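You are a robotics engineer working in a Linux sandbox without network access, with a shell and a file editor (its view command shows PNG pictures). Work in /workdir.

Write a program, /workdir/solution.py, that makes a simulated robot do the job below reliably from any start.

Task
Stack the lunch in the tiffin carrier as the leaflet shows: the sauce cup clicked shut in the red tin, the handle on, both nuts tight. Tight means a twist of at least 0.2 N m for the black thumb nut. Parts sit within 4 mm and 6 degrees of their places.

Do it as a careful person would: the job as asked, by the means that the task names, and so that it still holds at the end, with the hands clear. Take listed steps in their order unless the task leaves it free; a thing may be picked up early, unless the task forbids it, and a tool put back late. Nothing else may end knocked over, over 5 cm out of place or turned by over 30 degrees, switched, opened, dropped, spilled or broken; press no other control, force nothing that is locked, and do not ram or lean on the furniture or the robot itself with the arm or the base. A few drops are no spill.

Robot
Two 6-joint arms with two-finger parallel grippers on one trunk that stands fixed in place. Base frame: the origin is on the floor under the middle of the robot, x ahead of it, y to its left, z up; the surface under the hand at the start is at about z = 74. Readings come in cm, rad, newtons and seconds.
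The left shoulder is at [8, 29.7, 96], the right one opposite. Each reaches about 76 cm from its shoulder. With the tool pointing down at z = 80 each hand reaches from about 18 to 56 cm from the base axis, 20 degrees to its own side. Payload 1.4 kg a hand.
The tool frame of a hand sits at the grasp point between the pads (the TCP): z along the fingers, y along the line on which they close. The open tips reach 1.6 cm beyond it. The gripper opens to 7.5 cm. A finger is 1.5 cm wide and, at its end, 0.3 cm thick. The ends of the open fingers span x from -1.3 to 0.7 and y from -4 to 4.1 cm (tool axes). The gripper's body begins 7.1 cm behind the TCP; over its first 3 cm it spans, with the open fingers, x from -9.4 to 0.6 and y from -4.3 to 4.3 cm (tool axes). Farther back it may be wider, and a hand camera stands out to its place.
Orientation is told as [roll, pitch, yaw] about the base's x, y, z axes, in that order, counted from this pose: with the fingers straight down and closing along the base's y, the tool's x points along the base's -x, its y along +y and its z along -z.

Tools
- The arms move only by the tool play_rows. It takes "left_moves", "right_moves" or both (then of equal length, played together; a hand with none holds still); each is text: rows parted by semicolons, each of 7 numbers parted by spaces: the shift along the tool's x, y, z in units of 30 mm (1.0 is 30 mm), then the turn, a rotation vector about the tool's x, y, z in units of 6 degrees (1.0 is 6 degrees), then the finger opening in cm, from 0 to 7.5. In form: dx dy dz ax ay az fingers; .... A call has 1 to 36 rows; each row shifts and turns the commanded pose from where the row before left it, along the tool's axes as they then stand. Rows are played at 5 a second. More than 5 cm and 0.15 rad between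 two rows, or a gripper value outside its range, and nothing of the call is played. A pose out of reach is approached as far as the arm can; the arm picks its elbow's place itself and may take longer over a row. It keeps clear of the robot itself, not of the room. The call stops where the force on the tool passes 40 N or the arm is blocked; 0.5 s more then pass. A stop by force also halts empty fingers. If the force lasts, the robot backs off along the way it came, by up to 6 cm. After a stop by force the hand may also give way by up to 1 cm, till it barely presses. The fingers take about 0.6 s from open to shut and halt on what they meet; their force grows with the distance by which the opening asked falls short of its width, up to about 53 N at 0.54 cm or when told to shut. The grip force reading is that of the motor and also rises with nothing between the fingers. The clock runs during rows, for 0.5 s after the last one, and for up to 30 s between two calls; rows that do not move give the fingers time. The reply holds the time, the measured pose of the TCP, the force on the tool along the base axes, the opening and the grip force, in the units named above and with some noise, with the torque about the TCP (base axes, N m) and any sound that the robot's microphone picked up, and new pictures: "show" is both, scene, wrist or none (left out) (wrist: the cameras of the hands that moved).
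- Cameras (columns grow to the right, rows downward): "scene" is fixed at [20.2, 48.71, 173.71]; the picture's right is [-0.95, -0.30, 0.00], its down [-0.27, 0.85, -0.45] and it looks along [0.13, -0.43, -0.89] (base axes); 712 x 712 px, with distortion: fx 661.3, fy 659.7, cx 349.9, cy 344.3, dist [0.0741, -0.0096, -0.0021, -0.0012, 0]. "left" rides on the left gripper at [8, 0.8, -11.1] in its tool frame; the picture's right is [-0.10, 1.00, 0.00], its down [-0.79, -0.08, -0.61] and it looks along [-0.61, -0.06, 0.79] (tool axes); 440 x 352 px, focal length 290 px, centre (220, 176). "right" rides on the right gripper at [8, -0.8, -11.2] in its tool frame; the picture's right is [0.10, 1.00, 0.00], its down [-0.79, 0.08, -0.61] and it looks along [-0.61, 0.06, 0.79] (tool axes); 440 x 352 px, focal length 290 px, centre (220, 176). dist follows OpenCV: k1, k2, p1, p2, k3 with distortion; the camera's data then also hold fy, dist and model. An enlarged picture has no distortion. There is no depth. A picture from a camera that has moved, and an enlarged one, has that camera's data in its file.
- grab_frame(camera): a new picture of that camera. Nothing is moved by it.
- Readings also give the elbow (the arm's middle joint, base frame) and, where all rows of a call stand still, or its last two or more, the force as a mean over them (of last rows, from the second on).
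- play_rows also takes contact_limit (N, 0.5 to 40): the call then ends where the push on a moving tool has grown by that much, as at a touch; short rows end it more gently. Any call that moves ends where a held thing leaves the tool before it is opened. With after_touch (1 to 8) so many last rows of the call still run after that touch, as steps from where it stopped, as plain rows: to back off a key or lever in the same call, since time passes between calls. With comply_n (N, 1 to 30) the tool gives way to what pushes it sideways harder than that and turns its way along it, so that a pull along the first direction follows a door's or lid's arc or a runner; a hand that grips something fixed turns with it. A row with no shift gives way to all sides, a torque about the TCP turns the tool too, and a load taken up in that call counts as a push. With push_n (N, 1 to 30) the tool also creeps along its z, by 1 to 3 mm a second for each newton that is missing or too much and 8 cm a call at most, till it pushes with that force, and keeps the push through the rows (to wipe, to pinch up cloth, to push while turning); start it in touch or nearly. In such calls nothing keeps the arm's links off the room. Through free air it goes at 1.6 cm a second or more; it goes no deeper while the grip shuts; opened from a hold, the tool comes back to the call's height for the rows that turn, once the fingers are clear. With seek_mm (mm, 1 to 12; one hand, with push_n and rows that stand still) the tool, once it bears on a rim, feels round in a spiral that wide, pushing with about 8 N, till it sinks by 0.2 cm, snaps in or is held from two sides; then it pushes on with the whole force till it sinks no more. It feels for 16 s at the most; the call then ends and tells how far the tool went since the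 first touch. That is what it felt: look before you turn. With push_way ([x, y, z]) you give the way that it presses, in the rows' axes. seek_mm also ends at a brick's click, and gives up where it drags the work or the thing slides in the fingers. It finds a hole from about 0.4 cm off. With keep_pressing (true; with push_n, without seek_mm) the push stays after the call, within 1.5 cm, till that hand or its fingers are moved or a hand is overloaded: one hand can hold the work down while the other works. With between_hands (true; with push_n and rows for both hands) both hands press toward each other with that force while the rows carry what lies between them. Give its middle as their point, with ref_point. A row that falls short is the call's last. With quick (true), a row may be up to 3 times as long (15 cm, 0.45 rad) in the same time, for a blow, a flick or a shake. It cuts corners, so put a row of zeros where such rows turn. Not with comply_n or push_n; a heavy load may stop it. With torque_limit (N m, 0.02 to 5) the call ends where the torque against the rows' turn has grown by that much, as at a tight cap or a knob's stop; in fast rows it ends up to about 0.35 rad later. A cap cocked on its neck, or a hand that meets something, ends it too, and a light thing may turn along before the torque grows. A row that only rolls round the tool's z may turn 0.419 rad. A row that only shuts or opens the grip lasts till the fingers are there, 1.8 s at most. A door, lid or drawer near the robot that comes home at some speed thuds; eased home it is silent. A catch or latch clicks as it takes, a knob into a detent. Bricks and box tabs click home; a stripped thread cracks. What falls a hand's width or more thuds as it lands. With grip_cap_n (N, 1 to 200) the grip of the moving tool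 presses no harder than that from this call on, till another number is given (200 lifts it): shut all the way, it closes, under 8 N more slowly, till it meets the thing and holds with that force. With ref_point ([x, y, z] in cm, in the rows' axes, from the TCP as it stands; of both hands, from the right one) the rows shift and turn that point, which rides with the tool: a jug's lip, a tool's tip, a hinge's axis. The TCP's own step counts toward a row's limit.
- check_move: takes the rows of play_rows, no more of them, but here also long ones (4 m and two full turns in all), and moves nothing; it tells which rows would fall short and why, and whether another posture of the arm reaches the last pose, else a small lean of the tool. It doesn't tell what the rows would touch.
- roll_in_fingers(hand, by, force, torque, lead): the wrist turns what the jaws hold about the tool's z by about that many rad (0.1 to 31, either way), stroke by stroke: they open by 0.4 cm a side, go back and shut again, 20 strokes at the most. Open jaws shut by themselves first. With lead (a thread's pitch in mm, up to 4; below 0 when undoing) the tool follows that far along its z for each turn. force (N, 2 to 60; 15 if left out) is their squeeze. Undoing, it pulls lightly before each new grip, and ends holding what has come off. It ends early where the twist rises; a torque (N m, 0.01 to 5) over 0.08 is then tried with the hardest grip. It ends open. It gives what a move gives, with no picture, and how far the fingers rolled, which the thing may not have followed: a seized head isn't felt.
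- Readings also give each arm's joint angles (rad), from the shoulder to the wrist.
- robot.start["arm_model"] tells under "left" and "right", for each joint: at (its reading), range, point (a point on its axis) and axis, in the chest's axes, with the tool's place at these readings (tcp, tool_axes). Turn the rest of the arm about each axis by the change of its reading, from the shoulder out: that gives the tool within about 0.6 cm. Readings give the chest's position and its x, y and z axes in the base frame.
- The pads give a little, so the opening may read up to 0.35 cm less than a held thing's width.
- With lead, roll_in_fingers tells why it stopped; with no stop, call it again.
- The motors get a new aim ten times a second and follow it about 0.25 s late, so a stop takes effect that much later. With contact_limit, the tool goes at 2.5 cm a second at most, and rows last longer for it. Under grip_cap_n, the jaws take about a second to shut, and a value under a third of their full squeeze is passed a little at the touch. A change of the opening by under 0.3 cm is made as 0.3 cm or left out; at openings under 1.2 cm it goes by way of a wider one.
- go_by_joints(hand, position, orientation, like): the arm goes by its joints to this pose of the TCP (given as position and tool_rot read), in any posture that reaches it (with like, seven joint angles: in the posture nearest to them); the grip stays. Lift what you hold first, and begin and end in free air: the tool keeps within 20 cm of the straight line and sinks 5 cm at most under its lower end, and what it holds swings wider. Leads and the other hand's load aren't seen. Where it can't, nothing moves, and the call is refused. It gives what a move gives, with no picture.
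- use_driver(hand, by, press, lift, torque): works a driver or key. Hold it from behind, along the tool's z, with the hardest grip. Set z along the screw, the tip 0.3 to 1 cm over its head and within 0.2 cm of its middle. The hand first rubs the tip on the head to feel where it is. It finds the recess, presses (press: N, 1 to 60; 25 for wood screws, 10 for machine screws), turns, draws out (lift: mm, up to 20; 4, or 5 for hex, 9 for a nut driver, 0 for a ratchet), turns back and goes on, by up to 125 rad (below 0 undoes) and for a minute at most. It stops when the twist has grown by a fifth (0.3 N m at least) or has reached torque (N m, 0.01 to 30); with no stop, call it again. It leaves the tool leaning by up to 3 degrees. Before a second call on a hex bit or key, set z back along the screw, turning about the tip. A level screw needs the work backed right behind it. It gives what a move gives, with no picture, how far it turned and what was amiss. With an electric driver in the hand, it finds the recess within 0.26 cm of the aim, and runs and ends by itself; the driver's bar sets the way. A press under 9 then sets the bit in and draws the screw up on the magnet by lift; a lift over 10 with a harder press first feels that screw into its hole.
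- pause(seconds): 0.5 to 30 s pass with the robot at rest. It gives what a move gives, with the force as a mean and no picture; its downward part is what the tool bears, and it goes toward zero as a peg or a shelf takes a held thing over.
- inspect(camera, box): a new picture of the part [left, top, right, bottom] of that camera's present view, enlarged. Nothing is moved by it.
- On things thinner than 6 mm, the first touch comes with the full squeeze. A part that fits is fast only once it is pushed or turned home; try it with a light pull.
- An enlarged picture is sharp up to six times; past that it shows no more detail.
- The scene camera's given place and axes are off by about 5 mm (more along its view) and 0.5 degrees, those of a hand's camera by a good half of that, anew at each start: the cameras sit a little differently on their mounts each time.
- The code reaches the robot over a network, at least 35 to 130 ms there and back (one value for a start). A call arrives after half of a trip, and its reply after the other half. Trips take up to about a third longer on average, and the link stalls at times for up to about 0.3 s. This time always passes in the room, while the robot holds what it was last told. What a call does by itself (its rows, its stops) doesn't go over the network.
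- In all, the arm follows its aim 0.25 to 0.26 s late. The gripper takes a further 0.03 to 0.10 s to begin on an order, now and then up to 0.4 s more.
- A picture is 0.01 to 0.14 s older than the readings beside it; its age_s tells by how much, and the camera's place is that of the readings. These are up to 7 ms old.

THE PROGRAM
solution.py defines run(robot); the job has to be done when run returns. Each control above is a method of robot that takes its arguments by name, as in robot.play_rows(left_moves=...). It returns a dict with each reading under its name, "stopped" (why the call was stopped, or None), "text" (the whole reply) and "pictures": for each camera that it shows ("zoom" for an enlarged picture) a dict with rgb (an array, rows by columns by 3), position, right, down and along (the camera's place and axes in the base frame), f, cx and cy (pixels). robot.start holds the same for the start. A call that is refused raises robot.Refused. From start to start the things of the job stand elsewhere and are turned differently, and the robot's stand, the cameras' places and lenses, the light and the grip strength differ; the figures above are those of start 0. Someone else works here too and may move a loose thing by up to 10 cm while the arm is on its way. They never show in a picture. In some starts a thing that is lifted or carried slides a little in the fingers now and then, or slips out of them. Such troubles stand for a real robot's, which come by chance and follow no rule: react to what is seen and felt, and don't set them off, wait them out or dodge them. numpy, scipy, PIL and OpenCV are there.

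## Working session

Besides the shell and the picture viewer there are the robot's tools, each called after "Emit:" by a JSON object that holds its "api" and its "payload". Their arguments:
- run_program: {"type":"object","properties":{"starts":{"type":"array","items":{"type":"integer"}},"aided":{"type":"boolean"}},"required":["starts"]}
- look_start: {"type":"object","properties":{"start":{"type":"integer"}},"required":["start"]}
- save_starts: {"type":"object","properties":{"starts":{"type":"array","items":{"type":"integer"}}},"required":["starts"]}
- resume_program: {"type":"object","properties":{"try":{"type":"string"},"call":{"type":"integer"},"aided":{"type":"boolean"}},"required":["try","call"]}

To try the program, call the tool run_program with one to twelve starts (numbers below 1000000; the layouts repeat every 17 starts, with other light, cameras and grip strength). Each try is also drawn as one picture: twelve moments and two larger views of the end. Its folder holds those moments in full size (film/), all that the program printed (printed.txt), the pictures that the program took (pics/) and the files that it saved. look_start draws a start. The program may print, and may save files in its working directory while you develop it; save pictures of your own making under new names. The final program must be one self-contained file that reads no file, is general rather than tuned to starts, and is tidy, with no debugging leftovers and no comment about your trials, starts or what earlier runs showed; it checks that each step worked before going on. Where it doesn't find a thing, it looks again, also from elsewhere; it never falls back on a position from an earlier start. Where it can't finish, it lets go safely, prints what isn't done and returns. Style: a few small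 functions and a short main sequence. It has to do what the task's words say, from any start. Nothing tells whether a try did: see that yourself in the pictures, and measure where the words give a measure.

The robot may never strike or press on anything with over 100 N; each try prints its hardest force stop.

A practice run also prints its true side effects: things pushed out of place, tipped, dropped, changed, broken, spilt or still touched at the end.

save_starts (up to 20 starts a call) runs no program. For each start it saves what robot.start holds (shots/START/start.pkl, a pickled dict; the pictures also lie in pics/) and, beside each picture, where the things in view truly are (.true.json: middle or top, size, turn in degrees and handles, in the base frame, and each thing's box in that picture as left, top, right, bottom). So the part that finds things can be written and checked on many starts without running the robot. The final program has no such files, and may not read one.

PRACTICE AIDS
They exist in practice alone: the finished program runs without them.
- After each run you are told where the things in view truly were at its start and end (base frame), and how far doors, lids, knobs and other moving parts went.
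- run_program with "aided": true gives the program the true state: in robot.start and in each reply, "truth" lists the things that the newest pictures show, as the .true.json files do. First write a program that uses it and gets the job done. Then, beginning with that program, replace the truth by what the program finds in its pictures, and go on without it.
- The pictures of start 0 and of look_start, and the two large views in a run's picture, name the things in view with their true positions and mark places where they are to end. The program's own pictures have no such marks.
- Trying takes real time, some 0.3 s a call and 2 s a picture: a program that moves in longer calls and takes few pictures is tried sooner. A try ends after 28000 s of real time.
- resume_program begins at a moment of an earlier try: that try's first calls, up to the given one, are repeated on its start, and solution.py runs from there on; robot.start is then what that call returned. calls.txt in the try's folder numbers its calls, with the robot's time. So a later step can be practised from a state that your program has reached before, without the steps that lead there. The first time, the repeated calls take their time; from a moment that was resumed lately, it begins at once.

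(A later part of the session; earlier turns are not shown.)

```bash
cd /workdir; cat src/p1*.py src/p2*.py
```

```text
"""Stacks the lunch in the tiffin carrier. Lengths are in cm, angles in rad, forces in N.

Wire models of the things are fitted to the hand cameras' pictures. A Kalman filter folds the fits
into one estimate of where the things are and how far the arms' readings are off.
"""
import itertools
from collections import namedtuple

import cv2
import numpy as np
from scipy.spatial import ConvexHull
from scipy.spatial.transform import Rotation

TABLE = 74.0
TRAY_FLOOR, TRAY_HALF = 0.4, 14.5
ROD, ROD_TOP = 7.0, 19.2
TRAYS = ('grey tray', 'brown tray')
RODS = ('first rod', 'second rod')
NUTS = ('first nut', 'second nut')
DEG = np.pi / 180

Grip = namedtuple('Grip', 'width opening tips force')
Seat = namedtuple('Seat', 'base height stations marks')


class Trouble(Exception):
    """A step did not work."""


# ---------------------------------------------------------------- poses and kinematics

def pose(place=(0, 0, 0), turn=(0, 0, 0)):
    T = np.eye(4)
    T[:3, :3], T[:3, 3] = cv2.Rodrigues(np.array(turn, float))[0], place
    return T


def inv(T):
    return np.linalg.inv(T)


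def twist(T):
    return np.r_[T[:3, 3], Rotation.from_matrix(T[:3, :3]).as_rotvec()]


def apply(T, X):
    return np.asarray(X, float) @ T[:3, :3].T + T[:3, 3]


def wrap(angle):
    return (angle + np.pi) % (2 * np.pi) - np.pi


def level(x, y, z, yaw=0.0):
    return pose((x, y, z), (0, 0, yaw))


def yaw_of(T):
    return np.arctan2(T[1, 0], T[0, 0])


def raised(T, height):
    return pose((0, 0, height)) @ T


def gap(A, B):
    """The distance and the angle between two poses."""
    d = twist(inv(A) @ B)
    return np.linalg.norm(d[:3]), np.linalg.norm(d[3:])


DOWN = pose(turn=(0, np.pi, 0))


def tool_pose(place, yaw=0.0, tilt=0.0, lean=0.0):
    """Fingers down; a tilt above 0 points them away from the camera's side."""
    return level(*place, yaw) @ pose(turn=(0, -tilt, 0)) @ pose(turn=(lean, 0, 0)) @ DOWN


UPPER_ARM, FOREARM, BEND = 26.4, np.hypot(6, 24.5), np.arctan2(6, 24.5)
TOOL = pose((4.4, 0, 16.63))
LIMITS = np.array([[-1.9, 1.9], [-1.53, 2.06], [BEND, 3.05], [-1.53, 1.53], [-1.53, 1.53], [-2.06, 2.06]])


def links(q):
    """The poses of upper arm, forearm, wrist and tool in the arm's own base frame."""
    upper = level(0, 0, 0, q[0]) @ pose((2, 0, 0), (0, q[1], 0))
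    fore = upper @ pose((0, 0, UPPER_ARM), (0, q[2], 0))
    wrist = fore @ pose((-6, 0, 24.5), (0, q[3], 0))
    return upper, fore, wrist, wrist @ pose((0, 0, 7.4), (q[4], 0, 0)) @ level(0, 0, 0, q[5]) @ TOOL


def joints(T):
    """The joint angles for a tool pose in the arm's own base frame; out of reach, the elbow is straight."""
    x, y, z = apply(T, -TOOL[:3, 3])
    heading = np.arctan2(y, x)
    R = level(0, 0, 0, -heading)[:3, :3] @ T[:3, :3]
    pitch = np.arctan2(R[0, 2], R[2, 2]) % (2 * np.pi)
    out, up = np.hypot(x, y) - 2 - 7.4 * np.sin(pitch), z - 7.4 * np.cos(pitch)
    elbow = np.arccos(np.clip((out ** 2 + up ** 2 - UPPER_ARM ** 2 - FOREARM ** 2) / (2 * UPPER_ARM * FOREARM), -1, 1))
    shoulder = np.arctan2(out, up) - np.arctan2(FOREARM * np.sin(elbow), UPPER_ARM + FOREARM * np.cos(elbow))
    return np.array([heading, shoulder, elbow + BEND, pitch - shoulder - elbow - BEND,
                     -np.arcsin(np.clip(R[1, 2], -1, 1)), np.arctan2(R[1, 0], R[1, 1])])


def joint_room(q):
    """How far the joints are from their limits; a nearly straight elbow counts as a limit."""
    return np.min(np.minimum(q - LIMITS[:, 0], LIMITS[:, 1] - q) - [0, 0, 0.2, 0, 0, 0])


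# ---------------------------------------------------------------- models of the things and of the robot
# An edge is a function of the eye's place and a spacing. It gives points, their tangents, the outward
# direction, a sign (1: brighter outside, -1: darker outside, 0: either) and a weight.

def ring(z, r, x=0.0, side=0, sign=0, span=1.45, keep=None, weight=1.0):
    """A level circle; side 1 is its half toward the eye, -1 its far half."""
    def sample(eye, step):
        half = span if side else np.pi
        n = max(int(2 * half * r / step), 10)
        a = np.arctan2(eye[1], eye[0] - x) + np.pi * (side < 0) + half * (2 * (np.arange(n) + 0.5) / n - 1)
        if keep:
            a = a[keep(r * np.cos(a) + x, r * np.sin(a))]
        out = np.c_[np.cos(a), np.sin(a), 0 * a]
        return out * r + [x, 0, z], np.c_[-out[:, 1], out[:, 0], 0 * a], out, sign, weight
    return sample


def line(a, b, weight=1.0):
    a, b = np.array(a, float), np.array(b, float)

    def sample(eye, step):
        n = max(int(np.linalg.norm(b - a) / step), 3)
        along = np.tile((b - a) / np.linalg.norm(b - a), (n, 1))
        return a + np.outer((np.arange(n) + 0.5) / n, b - a), along, along, 0, weight
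    return sample


def outline(a, b, r, sign=0, weight=1.0):
    """The two sides of a cylinder with the axis a-b, as they show from the eye."""
    def sample(eye, step):
        X, along = line(a, b)(eye, step)[:2]
        toward = eye - a - along[0] * ((eye - a) @ along[0])
        c = min(r / np.linalg.norm(toward), 1.0)
        toward /= np.linalg.norm(toward)
        out = np.repeat([c * toward + s * np.sqrt(1 - c * c) * np.cross(along[0], toward) for s in (1, -1)], len(X), 0)
        return np.vstack([X, X]) + r * out, np.vstack([along, along]), out, sign, weight * (c < 1)
    return sample


def wall(z0, z1, r, x=0.0, **options):
    return outline([x, 0, z0], [x, 0, z1], r, **options)


def spread(a, b, step):
    return np.linspace(a, b, int(np.linalg.norm(np.subtract(b, a)) / step) + 2)


def ball_round(points):
    middle = (points.min(0) + points.max(0)) / 2
    return middle, np.linalg.norm(points - middle, axis=1).max() + 0.5


class Tube:
    """An upright cylinder, hollow if it has an inner radius."""

    def __init__(self, z0, z1, outer, inner=-1.0, x=0.0):
        self.z, self.outer, self.inner, self.x = np.array([z0, z1]), outer, inner, x
        circles = [(z, outer) for z in spread(z0, z1, 0.8)] + [(z1, r) for r in spread(max(inner, 0), outer, 0.8)]
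        self.points = np.vstack([ring(z, r, x)(np.ones(3), 0.5)[0] for z, r in circles])

    def hides(self, X, eye):
        d = eye - X
        t = np.sort(((self.z + [0.03, -0.03])[:, None] - X[:, 2]) / (d[:, 2] + 1e-9), 0).clip(0, 1)
        p, d = X[:, :2] - [self.x, 0], d[:, :2]
        nearest = np.clip(-(p * d).sum(1) / ((d * d).sum(1) + 1e-9), *t)
        first, last, least = (np.linalg.norm(p + d * s[:, None], axis=1) for s in (*t, nearest))
        return (t[1] > t[0]) & (least < self.outer - 0.03) & (np.maximum(first, last) > self.inner + 0.03)


class Block:
    """The convex hull of some corners; its shadow in a picture is taken wider by the halo."""

    def __init__(self, corners, halo=-0.03, step=0.5):
        hull = ConvexHull(corners)
        self.planes, self.halo = np.unique(hull.equations.round(5), axis=0), halo
        sides = {tuple(sorted(pair)) for face in hull.simplices for pair in itertools.combinations(face, 2)}
        self.points = np.vstack([spread(hull.points[a], hull.points[b], step) for a, b in sides])
        self.middle, self.size = ball_round(self.points)

    def heights(self, X):
        return X @ self.planes[:, :3].T + self.planes[:, 3]

    def hides(self, X, eye):
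        a, b = self.heights(X) - self.halo, self.heights(eye) - self.halo
        t = a / (a - b + 1e-12)
        return np.where(a > 0, np.where(b > 0, 2, t), 0).max(1) < np.where((b > 0) & (a <= 0), t, 1).min(1)


def box(x, y, z, **options):
    return Block(list(itertools.product(x, y, z)), **options)


class Shape:
    """Edges to fit, solids that hide and obstruct, and painted lines as (edge, colour).

    The period is the turn after which it looks the same (0: round); the error is that of its measures.
    """

    def __init__(self, edges, solids, paint, period=0.0, error=0.02):
        self.edges, self.solids, self.paint, self.period, self.error = edges, solids, paint, period, error
        self.points = np.vstack([solid.points for solid in solids])
        self.middle, self.size = ball_round(self.points)
        self.radius, self.height = np.hypot(*self.points.T[:2]).max(), self.points[:, 2].max()

    def hides(self, X, eye):
        return np.any([solid.hides(X, eye) for solid in self.solids], 0)

    def sample(self, edges, eye, step):
        parts = [edge(eye, step) for edge in edges]
        columns = [np.vstack([p[i] for p in parts]) for i in range(3)]
        columns += [np.concatenate([np.full(len(p[0]), p[i], float) for p in parts]) for i in (3, 4)]
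        keep = ~self.hides(columns[0], eye) & (columns[4] > 0)
        return [column[keep] for column in columns]


def tin_shape(colour, filling):
    edges = [ring(5, 5.2, side=1, sign=-1), ring(4.79, 5.2, side=-1, sign=-1), ring(4.79, 5.5, side=1, sign=1),
             ring(5, 5.5, side=-1, sign=1), wall(0.6, 4.6, 5.5), ring(0.42, 5.5, side=1, weight=0.5)]
    solids = [Tube(0.4, 5, 5.5, 5.2), Tube(0, filling, 5.2)]
    for x in (-ROD, ROD):
        free = dict(keep=lambda a, b: np.abs(a) > 6.4)
        edges += [ring(4.66, 0.41, x, weight=2), ring(4.66, 1.15, x, weight=1.5, **free), ring(3.42, 1.15, x, 1, **free)]
        solids += [Tube(3.42, 4.66, 1.15, 0.41, x)]
    return Shape(edges, solids, [(ring(2.8, 5.5, side=1, span=0.8), colour)], np.pi)


def frame_shape():
    free = dict(keep=lambda a, b: np.abs(b) > 1.3)
    edges, solids = [ring(0.58, 5.8, **free), ring(0.03, 5.8, side=1, weight=0.5, **free)], [Tube(0, 0.58, 5.8)]
    for s in (-1, 1):
        edges += [wall(1.0, ROD_TOP - 0.3, 0.295, s * ROD), ring(ROD_TOP, 0.17, s * ROD, side=-1, span=1.0)]
        edges += [line([s * 8.26, -1.1, 0.56], [s * 8.26, 1.1, 0.56])]
        edges += [line([s * 5.8, y, 0.56], [s * 8.2, y, 0.56]) for y in (-1.2, 1.2)]
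        solids += [Tube(0, ROD_TOP - 0.1, 0.3, x=s * ROD), box((s * 5.7, s * 8.26), (-1.2, 1.2), (0, 0.56))]
    return Shape(edges, solids, [(ring(0.6, 4), 'grey')], np.pi)


def handle_shape():
    edges = [outline([-2.1, 0, 7.4], [2.1, 0, 7.4], 0.8)] + [line([-5.9, y, 3.48], [5.9, y, 3.48]) for y in (-0.8, 0.8)]
    grip = [(x, 0.8 * np.cos(a), 7.4 + 0.8 * np.sin(a)) for x in (-2.2, 2.2) for a in np.arange(8) * np.pi / 4]
    solids = [box((-6.2, 6.2), (-0.8, 0.8), (3.05, 3.5)), Block(grip)]
    for s in (-1, 1):
        x = s * ROD
        edges += [ring(3.5, 0.41, x, weight=2), ring(3.5, 1.0, x, keep=lambda a, b: np.abs(a) > 6.3, weight=1.5),
                  wall(0.2, 3.0, 1.0, x), ring(0, 1.0, x, side=1, weight=0.5)]
        solids += [Tube(0, 3.5, 1.0, 0.41, x), Tube(3.5, 7.6, 0.3, x=s * 2.7)]
    return Shape(edges, solids, [(line([-1.7, 0, 8.2], [1.7, 0, 8.2]), 'brown')], np.pi)


def open_fingers_shape():
    """The outlines of the wide open fingers as the hand's camera sees them, in the tool's frame."""
    ends = [((0.72, 3.9, 1.3), (0.72, 4.41, -1.5)), ((0.72, 4.76, -2.3), (0.72, 5.68, -4.5)),
            ((-1.16, 3.75, 1.0), (-3.76, 3.75, -3.0)), ((0.72, 3.72, 1.2), (0.72, 3.87, 1.2))]
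    return Shape([line(*np.multiply(pair, (1, s, 1))) for pair in ends for s in (-1, 1)],
                 [box((-0.1, 0.1), (-6, 6), (-4.5, 1.6), halo=-9)], [])


def tray_shape(colour):
    edges, solids = [], []
    for k in range(4):
        T = level(0, 0, 0, k * np.pi / 2)
        edges += [line(*apply(T, [(14.42, y, 1.35) for y in (-12.5, 12.5)]))]
        solids += [Block(apply(T, list(itertools.product((14.2, 14.5), (-14.5, 14.5), (0, 1.4)))), -0.1, 0.6)]
    return Shape(edges, solids, [(ring(TRAY_FLOOR, 12), colour)], np.pi / 2, 0.15)


NUT = Shape([ring(1.7, 1.1, side=-1, sign=1, span=0.9), wall(0.1, 1.3, 1.3, sign=1), ring(0.03, 1.3, side=1, sign=1)],
            [Tube(0, 1.4, 1.3), Tube(0, 1.7, 1.1)], [(ring(1.7, 0.7), 'black')])
ROD_END = Shape([wall(-3, -0.3, 0.295), ring(0, 0.17, side=-1, span=1.0)], [Tube(-3, -0.1, 0.1)], [])
SHAPES = {
    'yellow tin': tin_shape('yellow', 2.8),
    'red tin': tin_shape('red', 0.6),
    'green tin': tin_shape('green', 2.8),
    'lid': Shape([ring(0.88, 5.67, sign=-1), wall(1.5, 2.8, 1.51, sign=1), ring(2.87, 1.51, side=-1, sign=1),
                  ring(1.46, 1.48, side=1, sign=1)], [Tube(0, 0.88, 5.65), Tube(0.88, 2.87, 1.5)],
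                 [(ring(1.0, 4.2), 'cream'), (ring(2.9, 0.8), 'black')], error=0.04),
    'frame': frame_shape(),
    'grey tray': tray_shape('grey'),
    'brown tray': tray_shape('brown'),
    'handle': handle_shape(),
    'cap': Shape([ring(1.03, 2.38, side=-1), wall(0.1, 0.95, 2.4), ring(0.03, 2.4, side=1)], [Tube(0, 1.0, 2.38)],
                 [(ring(1.1, 1.5), 'blue')]),
    'cup': Shape([ring(2.8, 2.03, side=-1, sign=-1), ring(2.8, 1.84, side=1, sign=1), wall(0.3, 2.6, 2.05, sign=-1),
                  ring(0.08, 2.03, side=1, sign=-1)], [Tube(0, 2.8, 2.03, 1.84), Tube(0, 1.9, 2)],
                 [(ring(2.4, 0.6), 'sauce')]),
    'first nut': NUT,
    'second nut': NUT,
    'first rod': ROD_END,
    'second rod': ROD_END,
    'left': open_fingers_shape(),
    'right': open_fingers_shape(),
}

ROBOT_PART = dict(halo=0.3, step=1.5)
FINGERS = [Block([(x, s * y, z) for z, xs, ys in ((1.6, (-0.75, 0.7), (0, 0.3)), (-2, (-3.7, 0.7), (0, 0.9)),
                                                  (-6.6, (-9.4, 0.7), (0, 2.4))) for x in xs for y in ys], **ROBOT_PART)
           for s in (-1, 1)]
HAND = [box((-9.5, 1.1), (-4.8, 4.8), (-11, -6.6), **ROBOT_PART), box((-7.5, -1.3), (-3.1, 3.1), (-20, -11), **ROBOT_PART)]
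CAMERA = box((0, 10.8), (-2.2, 2.2), (-13.8, -10.4), **ROBOT_PART)
ARM = [box((-4.5, 4.5), (-4.5, 4.5), (0, 30), **ROBOT_PART), box((-10, -1), (-4, 4), (-4, 28), **ROBOT_PART),
       box((-9.5, 3.5), (-3.6, 3.6), (-3.5, 11), **ROBOT_PART)]
```

```bash
cd /workdir; cat src/p3*.py src/p4*.py
```

```text
# ---------------------------------------------------------------- fitting a model to a picture
# Poses are given in the camera's frame here.

COLOURS = {  # ranges of hue (degrees), saturation, and brightness relative to the table's
    'yellow': ((32, 65), (0.5, 1), (0.2, 9)),
    'green': ((110, 180), (0.3, 1), (0.1, 9)),
    'red': ((-20, 13), (0.6, 1), (0.15, 9)),
    'blue': ((195, 240), (0.4, 1), (0.3, 9)),
    'cream': ((25, 70), (0.15, 0.55), (0.7, 9)),
    'brown': ((0, 32), (0.35, 0.9), (0.2, 9)),
    'sauce': ((-30, 45), (0.1, 0.9), (0.1, 0.75)),
    'grey': ((-60, 300), (0, 0.3), (0.25, 9)),
    'black': ((-60, 300), (0, 1), (0, 0.45)),
}
DIRECTIONS = 8
RANDOM = np.random.default_rng(0)


def lookup(image, u):
    u = u.astype(np.float32)
    return cv2.remap(image, u[..., 0], u[..., 1], cv2.INTER_LINEAR, borderMode=cv2.BORDER_REPLICATE)


class View:
    """One picture, with the bodies (solid or shape, pose) that may hide things in it."""

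    def __init__(self, picture):
        self.rgb, self.f = picture['rgb'], picture['f']
        self.centre = np.array([picture['cx'], picture['cy']]) - 0.5
        self.size = np.array(self.rgb.shape[1::-1])
        self.image = cv2.GaussianBlur(np.sqrt(self.rgb.astype(np.float32) + 10), (0, 0), 0.7)
        self.hsv = cv2.cvtColor(self.image ** 2 - 9.9, cv2.COLOR_RGB2HSV)
        self.hsv[..., 0] = (self.hsv[..., 0] + 60) % 360 - 60
        self.hsv[..., 2] /= np.percentile(self.hsv[..., 2], 85)
        self.bodies, self.maps = [], {}

    def project(self, X):
        return X[..., :2] / np.maximum(X[..., 2:], 0.5) * self.f + self.centre

    def inside(self, u):
        return ((u > 3) & (u < self.size - 4)).all(-1)

    def samples(self, shape, T, edges, spacing):
        """Points on those edges of a shape that face the camera: place in the shape, pixel, normal, sign, weight."""
        step = max(spacing * np.linalg.norm(apply(T, shape.middle)) / self.f, 0.06)
        X, along, out, sign, weight = shape.sample(edges, inv(T)[:3, 3], step)
        u = self.project(apply(T, X))
        tangent = self.project(apply(T, X + 0.01 * along)) - u
        normal = tangent[:, ::-1] * [1, -1] / (np.linalg.norm(tangent, axis=1)[:, None] + 1e-9)
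        return X, u, normal, sign * np.sign(((self.project(apply(T, X + 0.01 * out)) - u) * normal).sum(1)), weight

    def points(self, shape, T, spacing=4):
        """The samples that are in sight, and their share."""
        samples = self.samples(shape, T, shape.edges, spacing)
        keep = self.inside(samples[1]) & in_sight(apply(T, samples[0]), self.bodies)
        return [column[keep] for column in samples] + [samples[4] @ keep / samples[4].sum()]

    def motion(self, T, X):
        """How the pixels of the points move with a small twist of the shape: points by 2 by 6."""
        moves = [np.broadcast_to(e, X.shape) for e in np.eye(3)] + [np.cross(e, X) for e in np.eye(3)]
        u = self.project(apply(T, X))
        return np.stack([self.project(apply(T, X + 1e-4 * move)) - u for move in moves], -1) / 1e-4

    def edge_maps(self, slack):
        """For each direction, how clearly an edge of that direction runs within the slack of each pixel."""
        if slack not in self.maps:
            dx, dy = (cv2.Sobel(self.image, cv2.CV_32F, *order) / 8 for order in ((1, 0), (0, 1)))
            tensor = ((dx + 1j * dy) ** 2).sum(2)
            strength = np.abs(tensor) / (np.abs(tensor) + 0.06)
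            disc = cv2.getStructuringElement(cv2.MORPH_ELLIPSE, (2 * slack - 1,) * 2)
            maps = [strength * np.cos(np.angle(tensor) / 2 - k * np.pi / DIRECTIONS) ** 8 for k in range(DIRECTIONS)]
            maps = np.array([cv2.GaussianBlur(cv2.dilate(m, disc), (0, 0), 0.6 * slack) for m in maps])
            self.maps[slack] = np.pad(maps - 0.7 * np.roll(maps, DIRECTIONS // 2, 0), ((0, 0), (1, 1), (1, 1)))
        return self.maps[slack]

    def edge_score(self, u, normal, weight, slack):
        """How well each set of pixels lies on edges."""
        k = np.round(np.arctan2(normal[:, 1], normal[:, 0]) / np.pi * DIRECTIONS).astype(int) % DIRECTIONS
        u = (u + 1.5).astype(int).clip(0, self.size + 1)
        return self.edge_maps(slack)[k, u[..., 1], u[..., 0]] @ weight / weight.sum()

    def paint_score(self, shape, T, moves=np.zeros((1, 3))):
        """For each shift of the shape, the share of the shape's painted points that show their colour."""
        score = np.ones(len(moves))
        for edge, colour in shape.paint:
            X = self.samples(shape, T, [edge], 10)[0]
            if len(X) < 3:
                return 0 * score
            seen = lookup(self.hsv, self.project(apply(T, X + moves[:, None])))
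            low, high = np.array(COLOURS[colour]).T
            score = np.minimum(score, ((seen >= low) & (seen <= high)).all(-1).mean(1))
        return score

    def nearest_edges(self, u, normal, sign, reach):
        """For each point the offset of the likeliest edge along its normal, and that edge's strength."""
        d = np.arange(-np.ceil(reach) - 1, np.ceil(reach) + 1.1, 0.5)
        across = u[:, None] + normal[:, None] * d[:, None]
        profile = np.mean([lookup(self.image, across + k * normal[:, None, ::-1] * [1, -1]) for k in range(-2, 3)], 0)
        rise = profile[:, 2:] - profile[:, :-2]
        strength = np.linalg.norm(rise, axis=2) * np.where(rise.sum(2) * sign[:, None] < 0, 0.15, 1)
        before, at, after, d = strength[:, :-2], strength[:, 1:-1], strength[:, 2:], d[2:-2]
        peaks = at * ((at >= before) & (at >= after))
        best = np.arange(len(u)), (np.sqrt(peaks) * np.exp(-(d / reach) ** 2)).argmax(1)
        between = 0.25 * np.clip((before - after) / (before - 2 * at + after - 1e-9), -1, 1)
        return d[best[1]] + between[best], peaks[best]

    def guess(self, shape, T, S):
        """The best of many twists drawn from the covariance S, narrowed down step by step."""
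        root, x = np.linalg.cholesky(S), np.zeros(6)
        J = self.motion(T, self.points(shape, T)[0]) @ root
        if len(J) < 8:
            return x
        sway, axes = np.linalg.eigh(np.einsum('nik,nil->kl', J, J) / len(J))
        sway, width = np.sqrt(sway.clip(1e-9)), 1.2
        for slack, count in ((8, 12000), (4, 6000), (2, 3000)):
            if sway.max() > 1.5 * slack or slack == 2:
                at = T @ pose(*(root @ x).reshape(2, 3))
                X, u, normal, _, weight, _ = self.points(shape, at, spacing=6)
                if len(X) < 8:
                    break
                moves = RANDOM.normal(size=(count, 6)) * width @ axes.T
                moves[0] = 0
                score = self.edge_score(u + np.tensordot(moves @ root.T, self.motion(at, X), (1, 2)), normal, weight, slack)
                x = x + moves[np.argmax(score - 0.01 * ((x + moves) ** 2).sum(1))]
                width = np.minimum(1.0, slack / sway)
        return root @ x

    def fit(self, shape, T, S):
        """Fits the shape near T. Gives the twist, its covariance, the share of points on edges and the share in sight."""
        x, prior = self.guess(shape, T, S), np.linalg.inv(S)
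        blur = np.hypot(0.5, 0.025 * self.f / np.linalg.norm(T[:3, 3]))
        for reach in blur * np.array([6, 5, 4, 3, 3]):
            at = T @ pose(x[:3], x[3:])
            X, u, normal, sign, weight, share = self.points(shape, at)
            if len(X) < 12:
                return x, S, 0.0, 0.0
            offset, strength = self.nearest_edges(u, normal, sign, reach)
            J = np.einsum('ni,nik->nk', normal, self.motion(at, X))
            offset, trust = offset + J @ x, weight * np.minimum(strength / 0.4, 1) * min(1, 40 / len(X)) / blur ** 2
            for _ in range(5):
                w = trust / (1 + ((offset - J @ x) / (0.25 * reach)) ** 2)
                covariance = np.linalg.inv(prior + J.T @ (J * w[:, None]))
                x = covariance @ J.T @ (w * offset)
        hits = (np.abs(offset - J @ x) < 1.5 * blur) * np.clip(strength / 0.15 - 0.6, 0, 1)
        telling = [hits @ w / w.sum() for w in (weight, 1.0 * (weight > 1)) if w.sum() > 11]
        return x, covariance, min(telling[0], telling[-1] + 0.2) if telling else 0.0, share

    def candidates(self, shape, T, reach):
        """Rough poses of a shape that rests within reach of T, the likeliest first."""
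        tile, found = min(reach, 5.0), []
        step = min(0.5, reach / 6)
        grid = np.array([(x, y, 0) for x in spread(-tile, tile, step) for y in spread(-tile, tile, step)])
        for x, y in itertools.product(np.arange(tile - reach, reach, 2 * tile), repeat=2):
            middle = T @ pose((x, y, 0))
            tops = apply(middle, grid + (0, 0, min(0.8 * shape.height, 4.5)))
            places = grid[self.inside(self.project(tops)) & in_sight(tops, self.bodies if shape.radius < 6 else ())]
            slack = int(np.clip(1.5 + 0.5 * step * self.f / np.linalg.norm(middle[:3, 3]), 3, 6))
            here = []
            for yaw in np.arange(0, shape.period or 0.01, 0.08) if len(places) else ():
                at, moves = middle @ level(0, 0, 0, yaw), places @ level(0, 0, 0, yaw)[:3, :3]
                moves = moves[self.paint_score(shape, at, moves) > 0.5]
                if len(moves):
                    X, _, normal, _, weight = self.samples(shape, at, shape.edges, 8)
                    score = self.edge_score(self.project(apply(at, X + moves[:, None])), normal, weight, slack)
                    here.append((score.max(), at @ pose(moves[score.argmax()])))
            found += sorted(here, key=lambda c: -c[0])[:1]
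        return [T for score, T in sorted(found, key=lambda c: -c[0]) if score > 0.1]


def in_sight(X, bodies, eye=np.zeros(3)):
    """Which of the points no body hides from the eye."""
    free = np.ones(len(X), bool)
    rays = (X - eye) / np.linalg.norm(X - eye, axis=1)[:, None]
    for body, T in bodies:
        middle = apply(T, body.middle) - eye
        if (middle @ middle - (rays @ middle) ** 2 < body.size ** 2).any():
            back = inv(T)
            free &= ~body.hides(apply(back, X), apply(back, eye))
    return free


# ---------------------------------------------------------------- what is known about the scene

RESTING = np.array([0.3, 0.3, 0.02, 0.002, 0.002, 0.04])
FOUND = np.array([0.6, 0.6, 0.05, 0.002, 0.002, 0.08])
HELD = np.array([0.25, 0.25, 0.2, 0.03, 0.03, 0.04])
CREPT = np.array([0.02, 0.02, 0.08, 0.003, 0.003, 0.003])
SLID = np.array([0.3, 0.3, 0.6, 0.05, 0.05, 0.08])
SEATED = np.array([0.1, 0.1, 0.05, 0.004, 0.004, 0.012])
RIGID = np.array([0.01, 0.01, 0.01, 0.001, 0.001, 0.001])
GOOD_FIT = 0.6


class Filter:
    """A Gaussian estimate of named groups of small errors."""

    def __init__(self):
        self.mean, self.cov, self.groups = np.zeros(0), np.zeros((0, 0)), {}

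    def __getitem__(self, name):
        return self.mean[self.groups[name]]

    def renew(self, name, sigma, kept=0.0):
        """Forgets a group, all but the kept share of it."""
        if name not in self.groups:
            self.groups[name] = len(self.mean) + np.arange(len(sigma))
            self.mean, self.cov = np.pad(self.mean, (0, len(sigma))), np.pad(self.cov, (0, len(sigma)))
        i, scale = self.groups[name], np.ones(len(self.mean))
        scale[i] = kept
        self.mean *= scale
        self.cov *= np.outer(scale, scale)
        self.loosen(name, sigma * np.sqrt(1 - np.square(kept)))

    def loosen(self, name, sigma):
        self.cov[self.groups[name], self.groups[name]] += np.square(sigma)

    def jacobian(self, predict, names):
        """The pose that predict gives, and how it twists with the errors of the named groups."""
        T, J = predict(), np.zeros((6, len(self.mean)))
        for i in np.concatenate([self.groups[name] for name in set(names)]):
            self.mean[i] += 1e-5
            D = inv(T) @ predict()
            self.mean[i] -= 1e-5
            J[:, i] = np.r_[D[:3, 3], D[2, 1], D[0, 2], D[1, 0]] / 1e-5
        return T, J

    def update(self, J, before, x, after):
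        """Takes in that a twist with the covariance before was fitted as x, with the covariance after."""
        gain = self.cov @ J.T @ np.linalg.inv(before)
        self.mean += gain @ x
        self.cov += gain @ (after - before) @ gain.T
        self.cov = (self.cov + self.cov.T) / 2


class World:
    """The arms and the things. A thing rests on the table, or rides on an arm or on another thing."""

    def __init__(self, robot):
        self.robot, self.errors, self.things, self.homes, self.clicked = robot, Filter(), {}, {}, False
        self.arms = {side: Arm(self, side) for side in ('left', 'right')}

    def pose(self, name):
        if name in self.arms:
            return self.arms[name].tool()
        carrier, T = self.things[name]
        T = T @ pose(*self.errors[name].reshape(2, 3))
        return self.pose(carrier) @ T if carrier else T

    def groups(self, name):
        """The groups of errors that a pose depends on."""
        if name in self.arms:
            return self.arms[name].groups
        return [name] + self.groups(self.things[name][0]) if name else []

    def put(self, name, T, sigma, carrier=None):
        self.things[name] = carrier, inv(self.pose(carrier)) @ T if carrier else T
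        self.errors.renew(name, sigma)

    def load(self, arm):
        return [name for name, (carrier, _) in self.things.items() if carrier == arm.side]

    def off_trays(self, X):
        """How far each point lies outside the trays; inside one, it is below 0."""
        return np.min([np.abs(apply(inv(self.pose(tray)), X)[..., :2]).max(-1) for tray in TRAYS], 0) - TRAY_HALF

    def floor(self, name, place):
        """The height at which a thing rests at a place."""
        off = set(TRAYS) <= set(self.things) and self.off_trays(place) > 0
        return TABLE if off or name in ('frame', *TRAYS) else TABLE + TRAY_FLOOR

    def bodies(self, without=()):
        """The shapes of the things and the parts of the arms, with their poses."""
        bodies = [(SHAPES[name], self.pose(name)) for name in self.things if name not in without]
        return bodies + [part for side, arm in self.arms.items() if side not in without for part in arm.parts()]

    def expect(self, arm, name):
        """A thing's pose as the arm's camera should see it, the Jacobian, and the covariance."""
        T, J = self.errors.jacobian(lambda: inv(arm.eye()) @ self.pose(name), arm.groups + self.groups(name))
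        S = J @ self.errors.cov @ J.T + np.diag(SHAPES[name].error * np.array([0.7] * 3 + [0.1] * 3)) ** 2
        ray = inv(T)[:3, 3] * SHAPES[name].error / SHAPES[name].radius
        S[:3, :3] += np.outer(ray, ray)
        return T, J, S

    def doubt(self, name, base):
        """How unsure the place of a thing's rim is, sideways, as seen from another thing."""
        _, J = self.errors.jacobian(lambda: inv(self.pose(base)) @ self.pose(name), self.groups(base) + self.groups(name))
        lever = ROD * (SHAPES[name].period > 0)
        return np.sqrt(np.diag(J @ self.errors.cov @ J.T) @ [1, 1, 0, 0, 0, lever ** 2])

    def aim(self, view, arm, name):
        """Tells the view what may hide the thing."""
        back, itself = inv(arm.eye()), ('frame', *RODS) if name in ('frame', *RODS) else [name]
        view.bodies = [(body, back @ T) for body, T in self.bodies(itself) if body is not CAMERA]

    def measure(self, view, arm, name):
        """Fits a thing near its expected pose. Gives True if it is there, False if not, None if it is out of sight."""
        self.aim(view, arm, name)
        T, J, S = self.expect(arm, name)
        x, covariance, hits, share = view.fit(SHAPES[name], T, S)
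        vague = np.trace(S[:3, :3]) > 1
        if share < (0.5 if vague else 0.15 if name == 'frame' else 0.25):
            return None
        good = bool(hits > GOOD_FIT + 0.1 * vague and x @ np.linalg.solve(S, x) < 30)
        if good:
            self.errors.update(J, S, x, covariance)
        return good

    def sightings(self, view, arm, name, centre, reach):
        """Where a thing may rest within reach of the centre, as (share of its edges found, pose), the best first."""
        shape, fits = SHAPES[name], []
        self.aim(view, arm, name)
        for T in view.candidates(shape, inv(arm.eye()) @ level(*centre[:2], self.floor(name, centre)), reach)[:6]:
            T = arm.eye() @ T
            self.put(name, level(*T[:2, 3], self.floor(name, T[:3, 3]), yaw_of(T)), FOUND)
            T, J, S = self.expect(arm, name)
            x, _, hits, share = view.fit(shape, T, S)
            moved = (self.errors.cov @ J.T @ np.linalg.solve(S, x))[self.errors.groups[name]]
            place = self.pose(name) @ pose(moved[:3], moved[3:])
            del self.things[name]
            taken = any(gap(self.pose(other), place)[0] < 2 for other in self.things if SHAPES[other] is shape)
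            if share > 0.5 and not taken and view.paint_score(shape, T @ pose(x[:3], x[3:]))[0] > 0.5:
                fits.append((hits, place))
        return sorted(fits, key=lambda fit: -fit[0])

    def search(self, view, arm, name, centre, reach):
        """Looks for a thing within reach of the centre, and takes it in if an enlarged picture bears it out."""
        for hits, T in self.sightings(view, arm, name, centre, reach)[:3]:
            if hits > GOOD_FIT - 0.1:
                close = arm.picture(apply(T, SHAPES[name].points))
                for hits, T in self.sightings(close, arm, name, T[:3, 3], 0.6):
                    self.put(name, T, FOUND)
                    if hits > GOOD_FIT + 0.1 and self.measure(close, arm, name):
                        return True
                    del self.things[name]
        return False

    def look(self, arm, names, more=()):
        """Measures things in a picture enlarged on the names, and some more. Gives what measure gives, by name."""
        view = arm.picture(np.vstack([apply(self.pose(name), SHAPES[name].points) for name in names]))
        return {name: self.measure(view, arm, name) for name in sorted({*names, *more}, key=lambda n: (-SHAPES[n].size, n))}

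    def obstacles(self, arm, without=()):
        """A function that tells how clear of all else the arm is with its load. The leaflet stands behind the trays."""
        other = self.other(arm)
        cloud = np.vstack([apply(T, body.points) for body, T in self.bodies([*without, *self.load(arm), *self.arms])]
                          + [np.empty((0, 3))])
        robot = np.vstack([apply(T, body.points) for body, T in other.parts() + other.planned])
        robot = robot[:0] if other.side in without else robot
        behind = max([apply(self.pose(tray), SHAPES[tray].points)[:, 0].max() + 8 for tray in TRAYS if tray in self.things]
                     + [60])

        def clearance(q, width, load=()):
            parts = arm.parts(q, width)
            parts += [(body, parts[0][1] @ T) for body, T in load]
            least = 6.0
            for body, T in parts:
                corners = apply(T, body.points)
                low, high = corners.min(0), corners.max(0)
                least = min(least, low[2] - TABLE, behind - high[0])
                for X, margin in ((cloud, 0), (robot, 2.5)):
                    X = X[((X > low - least - margin) & (X < high + least + margin)).all(1)]
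                    if len(X):
                        least = min(least, body.heights(apply(inv(T), X)).max(1).min() - margin)
            return least
        return clearance

    def other(self, arm):
        return self.arms['left' if arm.side == 'right' else 'right']
```

```bash
cd /workdir; cat src/p5*.py src/p6*.py
```

```text
# ---------------------------------------------------------------- an arm

PLAY = np.array([0.12, 0.08, 0.08, 0.12, 0.12, 0.12]) * DEG
PLAY_TRAVEL = np.array([0.005, 0.15, 0.15, 0.1, 0.05, 0.05])
FRICTION = np.array([0.04, 0.18, 0.08, 0.4, 0.4, 0.4]) * DEG
OPEN = 7.5
ROW_UNITS = np.array([3, 3, 3, 6 * DEG, 6 * DEG, 6 * DEG])
POLAR_SCALE = np.array([1, 40, 1, 22, 22, 22])


def shortened(chain, clear):
    """The chain with its corners cut as far as the legs stay clear."""
    points, short = [p for a, b in zip(chain, chain[1:]) for p in np.linspace(a, b, 3)[1:]], chain[:1]
    while points:
        far = next(i for i in reversed(range(len(points))) if i == 0 or clear(short[-1], points[i]))
        short, points = short + [points[far]], points[far + 1:]
    return short


def connect(start, goal, low, high, clear):
    """A chain of clear legs from start to goal within the bounds, or None. A tree of ways is grown from each end."""
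    if clear(start, goal):
        return [start, goal]
    length = lambda a, b: np.linalg.norm((a - b) * POLAR_SCALE)
    trees = [[start]], [[goal]]
    for turn in range(1500):
        mine, theirs, target = trees[turn % 2], trees[1 - turn % 2], RANDOM.uniform(low, high)
        way = min(mine, key=lambda way: length(way[-1], target))
        step = way[-1] + (target - way[-1]) * min(1, RANDOM.uniform(3, 12) / length(way[-1], target))
        if clear(way[-1], step):
            mine.append(way + [step])
            other = min(theirs, key=lambda way: length(way[-1], step))
            if clear(step, other[-1]):
                chain = (mine[-1] + other[::-1])[::-1 if turn % 2 else 1]
                return shortened(shortened(chain[::-1], clear)[::-1], clear)
    return None


class Arm:
    """Moves one arm. Poses are true ones: the readings are corrected by the errors that the filter has learnt."""

    def __init__(self, world, side):
        self.world, self.robot, self.errors, self.side = world, world.robot, world.errors, side
        self.origin = pose(np.add(self.robot.start['chest position'], (6, 30 if side == 'left' else -30, 0)))
        sigmas = dict(base=[0.4, 0.4, 0.6, 0.008, 0.008, 0.008], offsets=[1.5 * DEG] * 6, sag=[0.4 * DEG] * 3,
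                      play=PLAY, hand=[0.12] * 3, camera=[0.3] * 3 + [0.005] * 3)
        self.groups = [(side, name) for name in sigmas]
        for name, sigma in sigmas.items():
            self.errors.renew((side, name), np.array(sigma))
        self.q, self.opening, self.mount, self.drag, self.planned = None, OPEN, None, np.zeros(6), []
        self.read(self.robot.start)
        self.lens = self.view(self.robot.start['pictures'][side])

    def read(self, reply):
        R = Rotation.from_euler('xyz', reply[self.side + '_tool_rot'])
        self.reading = pose(reply[self.side + '_position'], R.as_rotvec()) @ DOWN
        q = joints(inv(self.origin) @ self.reading)
        if self.q is not None:
            self.errors.renew((self.side, 'play'), PLAY, np.exp(-np.abs(q - self.q) / PLAY_TRAVEL))
        self.q, self.width = q, reply[self.side + '_grip_width']
        self.world.clicked |= 'snap' in reply['text']
        return reply

    def base(self):
        return self.origin @ pose(*self.errors[self.side, 'base'].reshape(2, 3))

    def joint_errors(self, q):
        upper, fore, hand = np.sin([q[1], q[1] + q[2] - BEND, q[1] + q[2] + q[3]])
        sag = self.errors[self.side, 'sag'] * [upper + 0.7 * fore + 0.2 * hand, fore + 0.3 * hand, hand]
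        return self.errors[self.side, 'offsets'] + self.errors[self.side, 'play'] + np.r_[0, sag, 0, 0]

    def frames(self, q):
        """The true poses of upper arm, forearm, wrist and tool at the joint readings q."""
        *limbs, tool = self.base() @ np.array(links(q + self.joint_errors(q)))
        return *limbs, tool @ pose(self.errors[self.side, 'hand'])

    def tool(self):
        return self.frames(self.q)[3]

    def eye(self):
        return self.tool() @ self.mount @ pose(*self.errors[self.side, 'camera'].reshape(2, 3))

    def solve(self, T):
        """The joint readings at which the tool truly has the pose T."""
        q = joints(inv(self.base()) @ T @ pose(-self.errors[self.side, 'hand']))
        return q - self.joint_errors(q)

    def parts(self, q=None, width=None):
        """The arm's solids with their poses, the hand's body first."""
        q, width = self.q if q is None else q, self.width if width is None else width
        *limbs, tool = self.frames(q)
        fingers = [(finger, tool @ pose((0, s * width / 2, 0))) for s, finger in zip((-1, 1), FINGERS)]
        return [(part, tool) for part in (*HAND, CAMERA)] + fingers + list(zip(ARM, limbs))

    def cargo(self):
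        """The hull of what the hand holds, with its pose in the tool's frame."""
        return [(Block(SHAPES[name].points, step=9), inv(self.tool()) @ self.world.pose(name)) for name in self.world.load(self)]

    def view(self, picture):
        axes = Rotation.from_matrix(np.c_[picture['right'], picture['down'], picture['along']])
        self.mount = inv(self.reading) @ pose(picture['position'], axes.as_rotvec())
        return View(picture)

    def picture(self, points=None):
        """A new picture, enlarged on the points if they fill only a small part of it."""
        if points is not None:
            size = self.lens.size
            u = self.lens.project(apply(inv(self.eye()), points)).clip(0, size)
            half = size * np.clip(((np.ptp(u, axis=0) / 2 + 10) / size).max(), 0.11, 0.5)
            middle = np.clip((u.min(0) + u.max(0)) / 2, half, size - half)
            if half[0] < 0.4 * size[0]:
                corners = np.r_[middle - half, middle + half].round().astype(int).tolist()
                return self.view(self.robot.inspect(camera=self.side, box=corners)['pictures']['zoom'])
        return self.view(self.robot.grab_frame(camera=self.side)['pictures'][self.side])

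    def play(self, poses, rest=1, **options):
        """Passes through the poses, a row each, and rests for some rows. Tells whether a limit among the options stopped it.

        Each joint is aimed ahead by what its friction drags it back.
        """
        path, before, stations, rows = [self.q, *map(self.solve, poses)], self.drag, [self.reading], []
        for a, b in zip(path, path[1:]):
            self.drag = self.drag + (FRICTION * np.sign(b - a) - self.drag) * (1 - np.exp(-np.abs(b - a) / (0.15 * DEG)))
            stations.append(self.origin @ links(b + self.drag - before)[3])
        for step in [twist(inv(A) @ B) for A, B in zip(stations, stations[1:])] + [np.zeros(6)] * rest:
            count = int(max(np.linalg.norm(step[:3]) / 4.5, np.linalg.norm(step[3:]) / 0.145)) + 1
            rows += [' '.join(f'{v:.4f}' for v in (*step / ROW_UNITS / count, self.opening))] * count
        for i in range(0, len(rows), 36):
            stop = self.read(self.robot.play_rows(**{self.side + '_moves': ';'.join(rows[i:i + 36])}, **options))['stopped']
            if stop and not {'contact_limit', 'torque_limit', 'push_n'} & set(options):
                raise Trouble(stop)
            if stop:
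                return True
        return False

    def move(self, T, step=1.5, **options):
        """Moves the tool in a straight line."""
        start = self.tool()
        shift, turn = T[:3, 3] - start[:3, 3], twist(inv(start) @ T)[3:]
        count = int(max(np.linalg.norm(shift) / step, np.linalg.norm(turn) / 0.08)) + 1
        return self.play([pose(shift * t) @ start @ pose(turn=turn * t) for t in np.arange(1, count + 1) / count], **options)

    def settle(self, T, within=0.04):
        """Moves to T and works off what friction leaves of the way."""
        for _ in range(4):
            distance, angle = gap(self.tool(), T)
            if distance + 7 * angle > 2 * within:
                self.move(T)

    def fingers(self, opening, **options):
        self.opening = opening
        self.play([], rest=5, **options)

    def distance(self, X):
        return np.linalg.norm(np.asarray(X)[..., :2] - self.origin[:2, 3], axis=-1)

    def polar(self, T):
        """A tool pose as radius, heading, height, yaw from the heading, tilt and lean."""
        x, y, z = T[:3, 3] - self.origin[:3, 3]
        lean, pitch, yaw = Rotation.from_matrix((T @ DOWN)[:3, :3]).as_euler('xyz')
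        return np.array([np.hypot(x, y), np.arctan2(y, x), z, wrap(yaw - np.arctan2(y, x)), -pitch, lean])

    def from_polar(self, radius, heading, z, yaw, tilt, lean):
        place = apply(self.origin, (radius * np.cos(heading), radius * np.sin(heading), z))
        return tool_pose(place, heading + yaw, tilt, lean)

    def route(self, T):
        """Poses a row apart on a free way to T, or None. What the hand holds stays level on it."""
        clearance, load = self.world.obstacles(self), self.cargo()
        start, goal = self.polar(self.tool()), self.polar(T)
        ends = [(E[:3, 3], clearance(self.solve(E), self.width, load)) for E in (self.tool(), T)]
        if ends[1][1] < 0:
            return None

        def free(point):
            P = self.from_polar(*point)
            needed = min([2.5] + [room - 0.3 + 0.15 * np.linalg.norm(P[:3, 3] - place) for place, room in ends])
            q = self.solve(P)
            return joint_room(q) > min(0, joint_room(self.q) - 0.02) and clearance(q, self.width, load) > needed

        def leg(a, b):
            d = b - a
            count = int(max(np.linalg.norm(d * POLAR_SCALE) / 2, 12.5 * (abs(d[1] + d[3]) + abs(d[4:]).sum()))) + 2
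            return [a + d * t for t in 0.5 - 0.5 * np.cos(np.linspace(0, np.pi, count + 1)[1:])]

        low = np.minimum(start, goal) - (12, 0.3, 0, 0.6, 0, 0)
        high = np.maximum(start, goal) + (4, 0.3, 14, 0.6, 0 if load else 0.5, 0)
        low[0] = max(low[0], 17)
        chain = connect(start, goal, low, high, lambda a, b: all(map(free, leg(a, b)[::-4])) and all(map(free, leg(a, b))))
        return chain and [self.from_polar(*point) for a, b in zip(chain, chain[1:]) for point in leg(a, b)]

    def travel(self, T):
        """Goes to T on a free way. Tells whether there was one."""
        poses = self.route(T)
        if poses:
            self.play(poses)
        return bool(poses)

    def withdraw(self, least=0):
        """Rises straight up until the hand and its load are clear of all things."""
        clearance, load, now = self.world.obstacles(self, [self.world.other(self).side]), self.cargo(), self.tool()
        for rise in range(least, 20):
            q = self.solve(raised(now, rise))
            if clearance(q, self.width, load) > 1.8 or joint_room(q) < min(0.02, joint_room(self.q)):
                break
        if rise:
            self.move(raised(now, rise), 0.8)


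# ---------------------------------------------------------------- looking


def park(arm):
    """Takes the hand up and out to its own side. Tells whether it got there."""
    T = arm.from_polar(23, 0.9 * np.sign(arm.origin[1, 3]), 6, 0, 5 * DEG, 0)
    return gap(arm.tool(), T)[0] < 3 or arm.travel(T)


def park_both(world):
    """Parks the arms, first the one that is not hemmed in by the other."""
    for arm in 2 * list(world.arms.values()):
        park(arm)


def go(arm, T):
    """Travels to T; if need be, the other arm makes way."""
    if not (arm.travel(T) or park(arm.world.other(arm)) and (arm.travel(T) or arm.travel(T))):
        raise Trouble(f'the {arm.side} arm finds no free way')


def view_poses(arm, centre, distances, slopes, sights, rolls=(0,)):
    """Tool poses in reach from which the camera sees the centre, as (pose, camera place, distance, slope).

    The sight is the angle between the line of view and the tool's z; from 34 degrees on the view runs between the fingers.
    """
    swings = arm.polar(pose(centre))[1] + np.radians(np.arange(-90, 91, 15))
    for distance, slope, yaw in itertools.product(distances, np.radians(slopes), swings):
        ray = level(*centre, yaw) @ pose(turn=(0, slope, 0)) @ pose((-distance, 0, 0))
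        eye = ray[:3, 3]
        for sight, roll in itertools.product(np.radians(sights), np.radians(rolls)) if eye[0] > 8 else ():
            T = ray @ pose(turn=(roll, 0, 0)) @ tool_pose((0, 0, 0), 0, np.pi / 2 - sight) @ pose(-arm.mount[:3, 3])
            if arm.distance(T[:3, 3]) > 17 and joint_room(arm.solve(T)) > 0.05:
                yield T, eye, distance, slope


def go_to_first(arm, poses):
    """Travels to the first of the poses to which there is a free way. Tells whether there was one."""
    clearance, load = arm.world.obstacles(arm), arm.cargo()
    free = (T for T in poses if joint_room(arm.solve(T)) > 0.04 and clearance(arm.solve(T), arm.width, load) > 1.5)
    return any(map(arm.travel, itertools.islice(free, 6)))


def good_views(arm, names, elsewhere=False):
    """Tool poses from which the arm's camera sees the things, the best first."""
    world = arm.world
    centre = np.mean([apply(world.pose(name), SHAPES[name].middle) for name in names], 0)
    bodies = {name: world.bodies([name, arm.side, 'frame', *RODS]) for name in names}
    now = centre - arm.eye()[:3, 3]

    def worth(T, eye, distance, slope):
        q, seen = arm.solve(T), []
        fingers = [part for part in arm.parts(q) if part[0] in FINGERS]
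        for name, others in bodies.items():
            shape, P = SHAPES[name], world.pose(name)
            X, *_, weight = shape.sample(shape.edges, apply(inv(P), eye), 0.8)
            X = apply(P, X)
            shown = arm.lens.inside(arm.lens.project(apply(inv(T @ arm.mount), X))) & in_sight(X, others + fingers, eye)
            seen.append(min(shown @ weight ** 2 / (weight @ weight), 0.8))
        alike = (centre - eye) @ now / distance / np.linalg.norm(now)
        ease = distance / 100 + 0.25 * abs(slope - 42 * DEG) + 0.02 * abs(q[4:]).sum()
        return (seen[0] + 2 * np.mean(seen)) / 2 - ease - elsewhere * np.exp(6 * (alike - 1))

    options = view_poses(arm, centre, (27, 33, 39, 45, 51), (25, 35, 45, 55, 65), (20, 30), (-60, -30, 0, 30, 60))
    return [view[0] for view in sorted(options, key=lambda view: -worth(*view))]


def watch(arm, names, elsewhere=False):
    return go_to_first(arm, good_views(arm, names, elsewhere))


def overlook(arm, centre):
    """Brings the arm's camera high over a place, with the fingers above the height of the rods."""
    options = view_poses(arm, np.r_[centre[:2], TABLE + 2], (36, 40, 44, 48), (45, 52, 60, 68, 76), [19])
    options = [view for view in options if view[0][2, 3] > TABLE + ROD_TOP + 5 and view[0][0, 3] < 46]
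    options.sort(key=lambda view: view[2] / 20 + abs(view[3] - 58 * DEG) + 0.3 * abs(arm.solve(view[0])[4:]).sum())
    return go_to_first(arm, [view[0] for view in options])


def nearest_arm(world, place):
    return min(world.arms.values(), key=lambda arm: arm.distance(place))


def find(world, name, centre, reach):
    """Finds a thing near the centre: from where the camera is, then from other places and farther around."""
    world.things.pop(name, None)
    arm = nearest_arm(world, centre)
    for attempt in range(12):
        if attempt:
            angle = 2.4 * attempt
            aim = centre[:2] + (attempt > 1) * min(4 + 1.5 * attempt, 18) * np.array([np.cos(angle), np.sin(angle)])
            arm = nearest_arm(world, aim)
            park(world.other(arm))
            if not overlook(arm, aim):
                continue
        view = arm.picture()
        for known in list(world.things):
            world.measure(view, arm, known)
        if world.search(view, arm, name, centre, reach + 10 * (attempt > 5)):
            return
    raise Trouble(f'the {name} is not to be seen')


def survey(world):
    """Finds the fingers in their cameras, then all things.

    Each arm begins ahead of itself; a tin leads to its tray, and the tray to the rest.
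    """
    place = lambda name: world.pose(name)[:3, 3]
    world.things.clear()
    park_both(world)
    for arm in world.arms.values():
        world.look(arm, [arm.side])
    for side, tin, tray, others in (('right', 'red tin', 'brown tray', ('lid', 'handle')),
                                    ('left', 'yellow tin', 'grey tray', ('green tin', 'cap', 'cup', *NUTS))):
        ahead = apply(world.arms[side].origin, (34, -10, 0))
        park(world.other(world.arms[side]))
        overlook(world.arms[side], ahead)
        world.look(world.arms[side], [side])
        find(world, tin, ahead, 25)
        find(world, tray, place(tin), 15)
        for name in others:
            find(world, name, place(tray), 15)
    find(world, 'frame', (place('grey tray') + place('brown tray')) / 2, 15)
```

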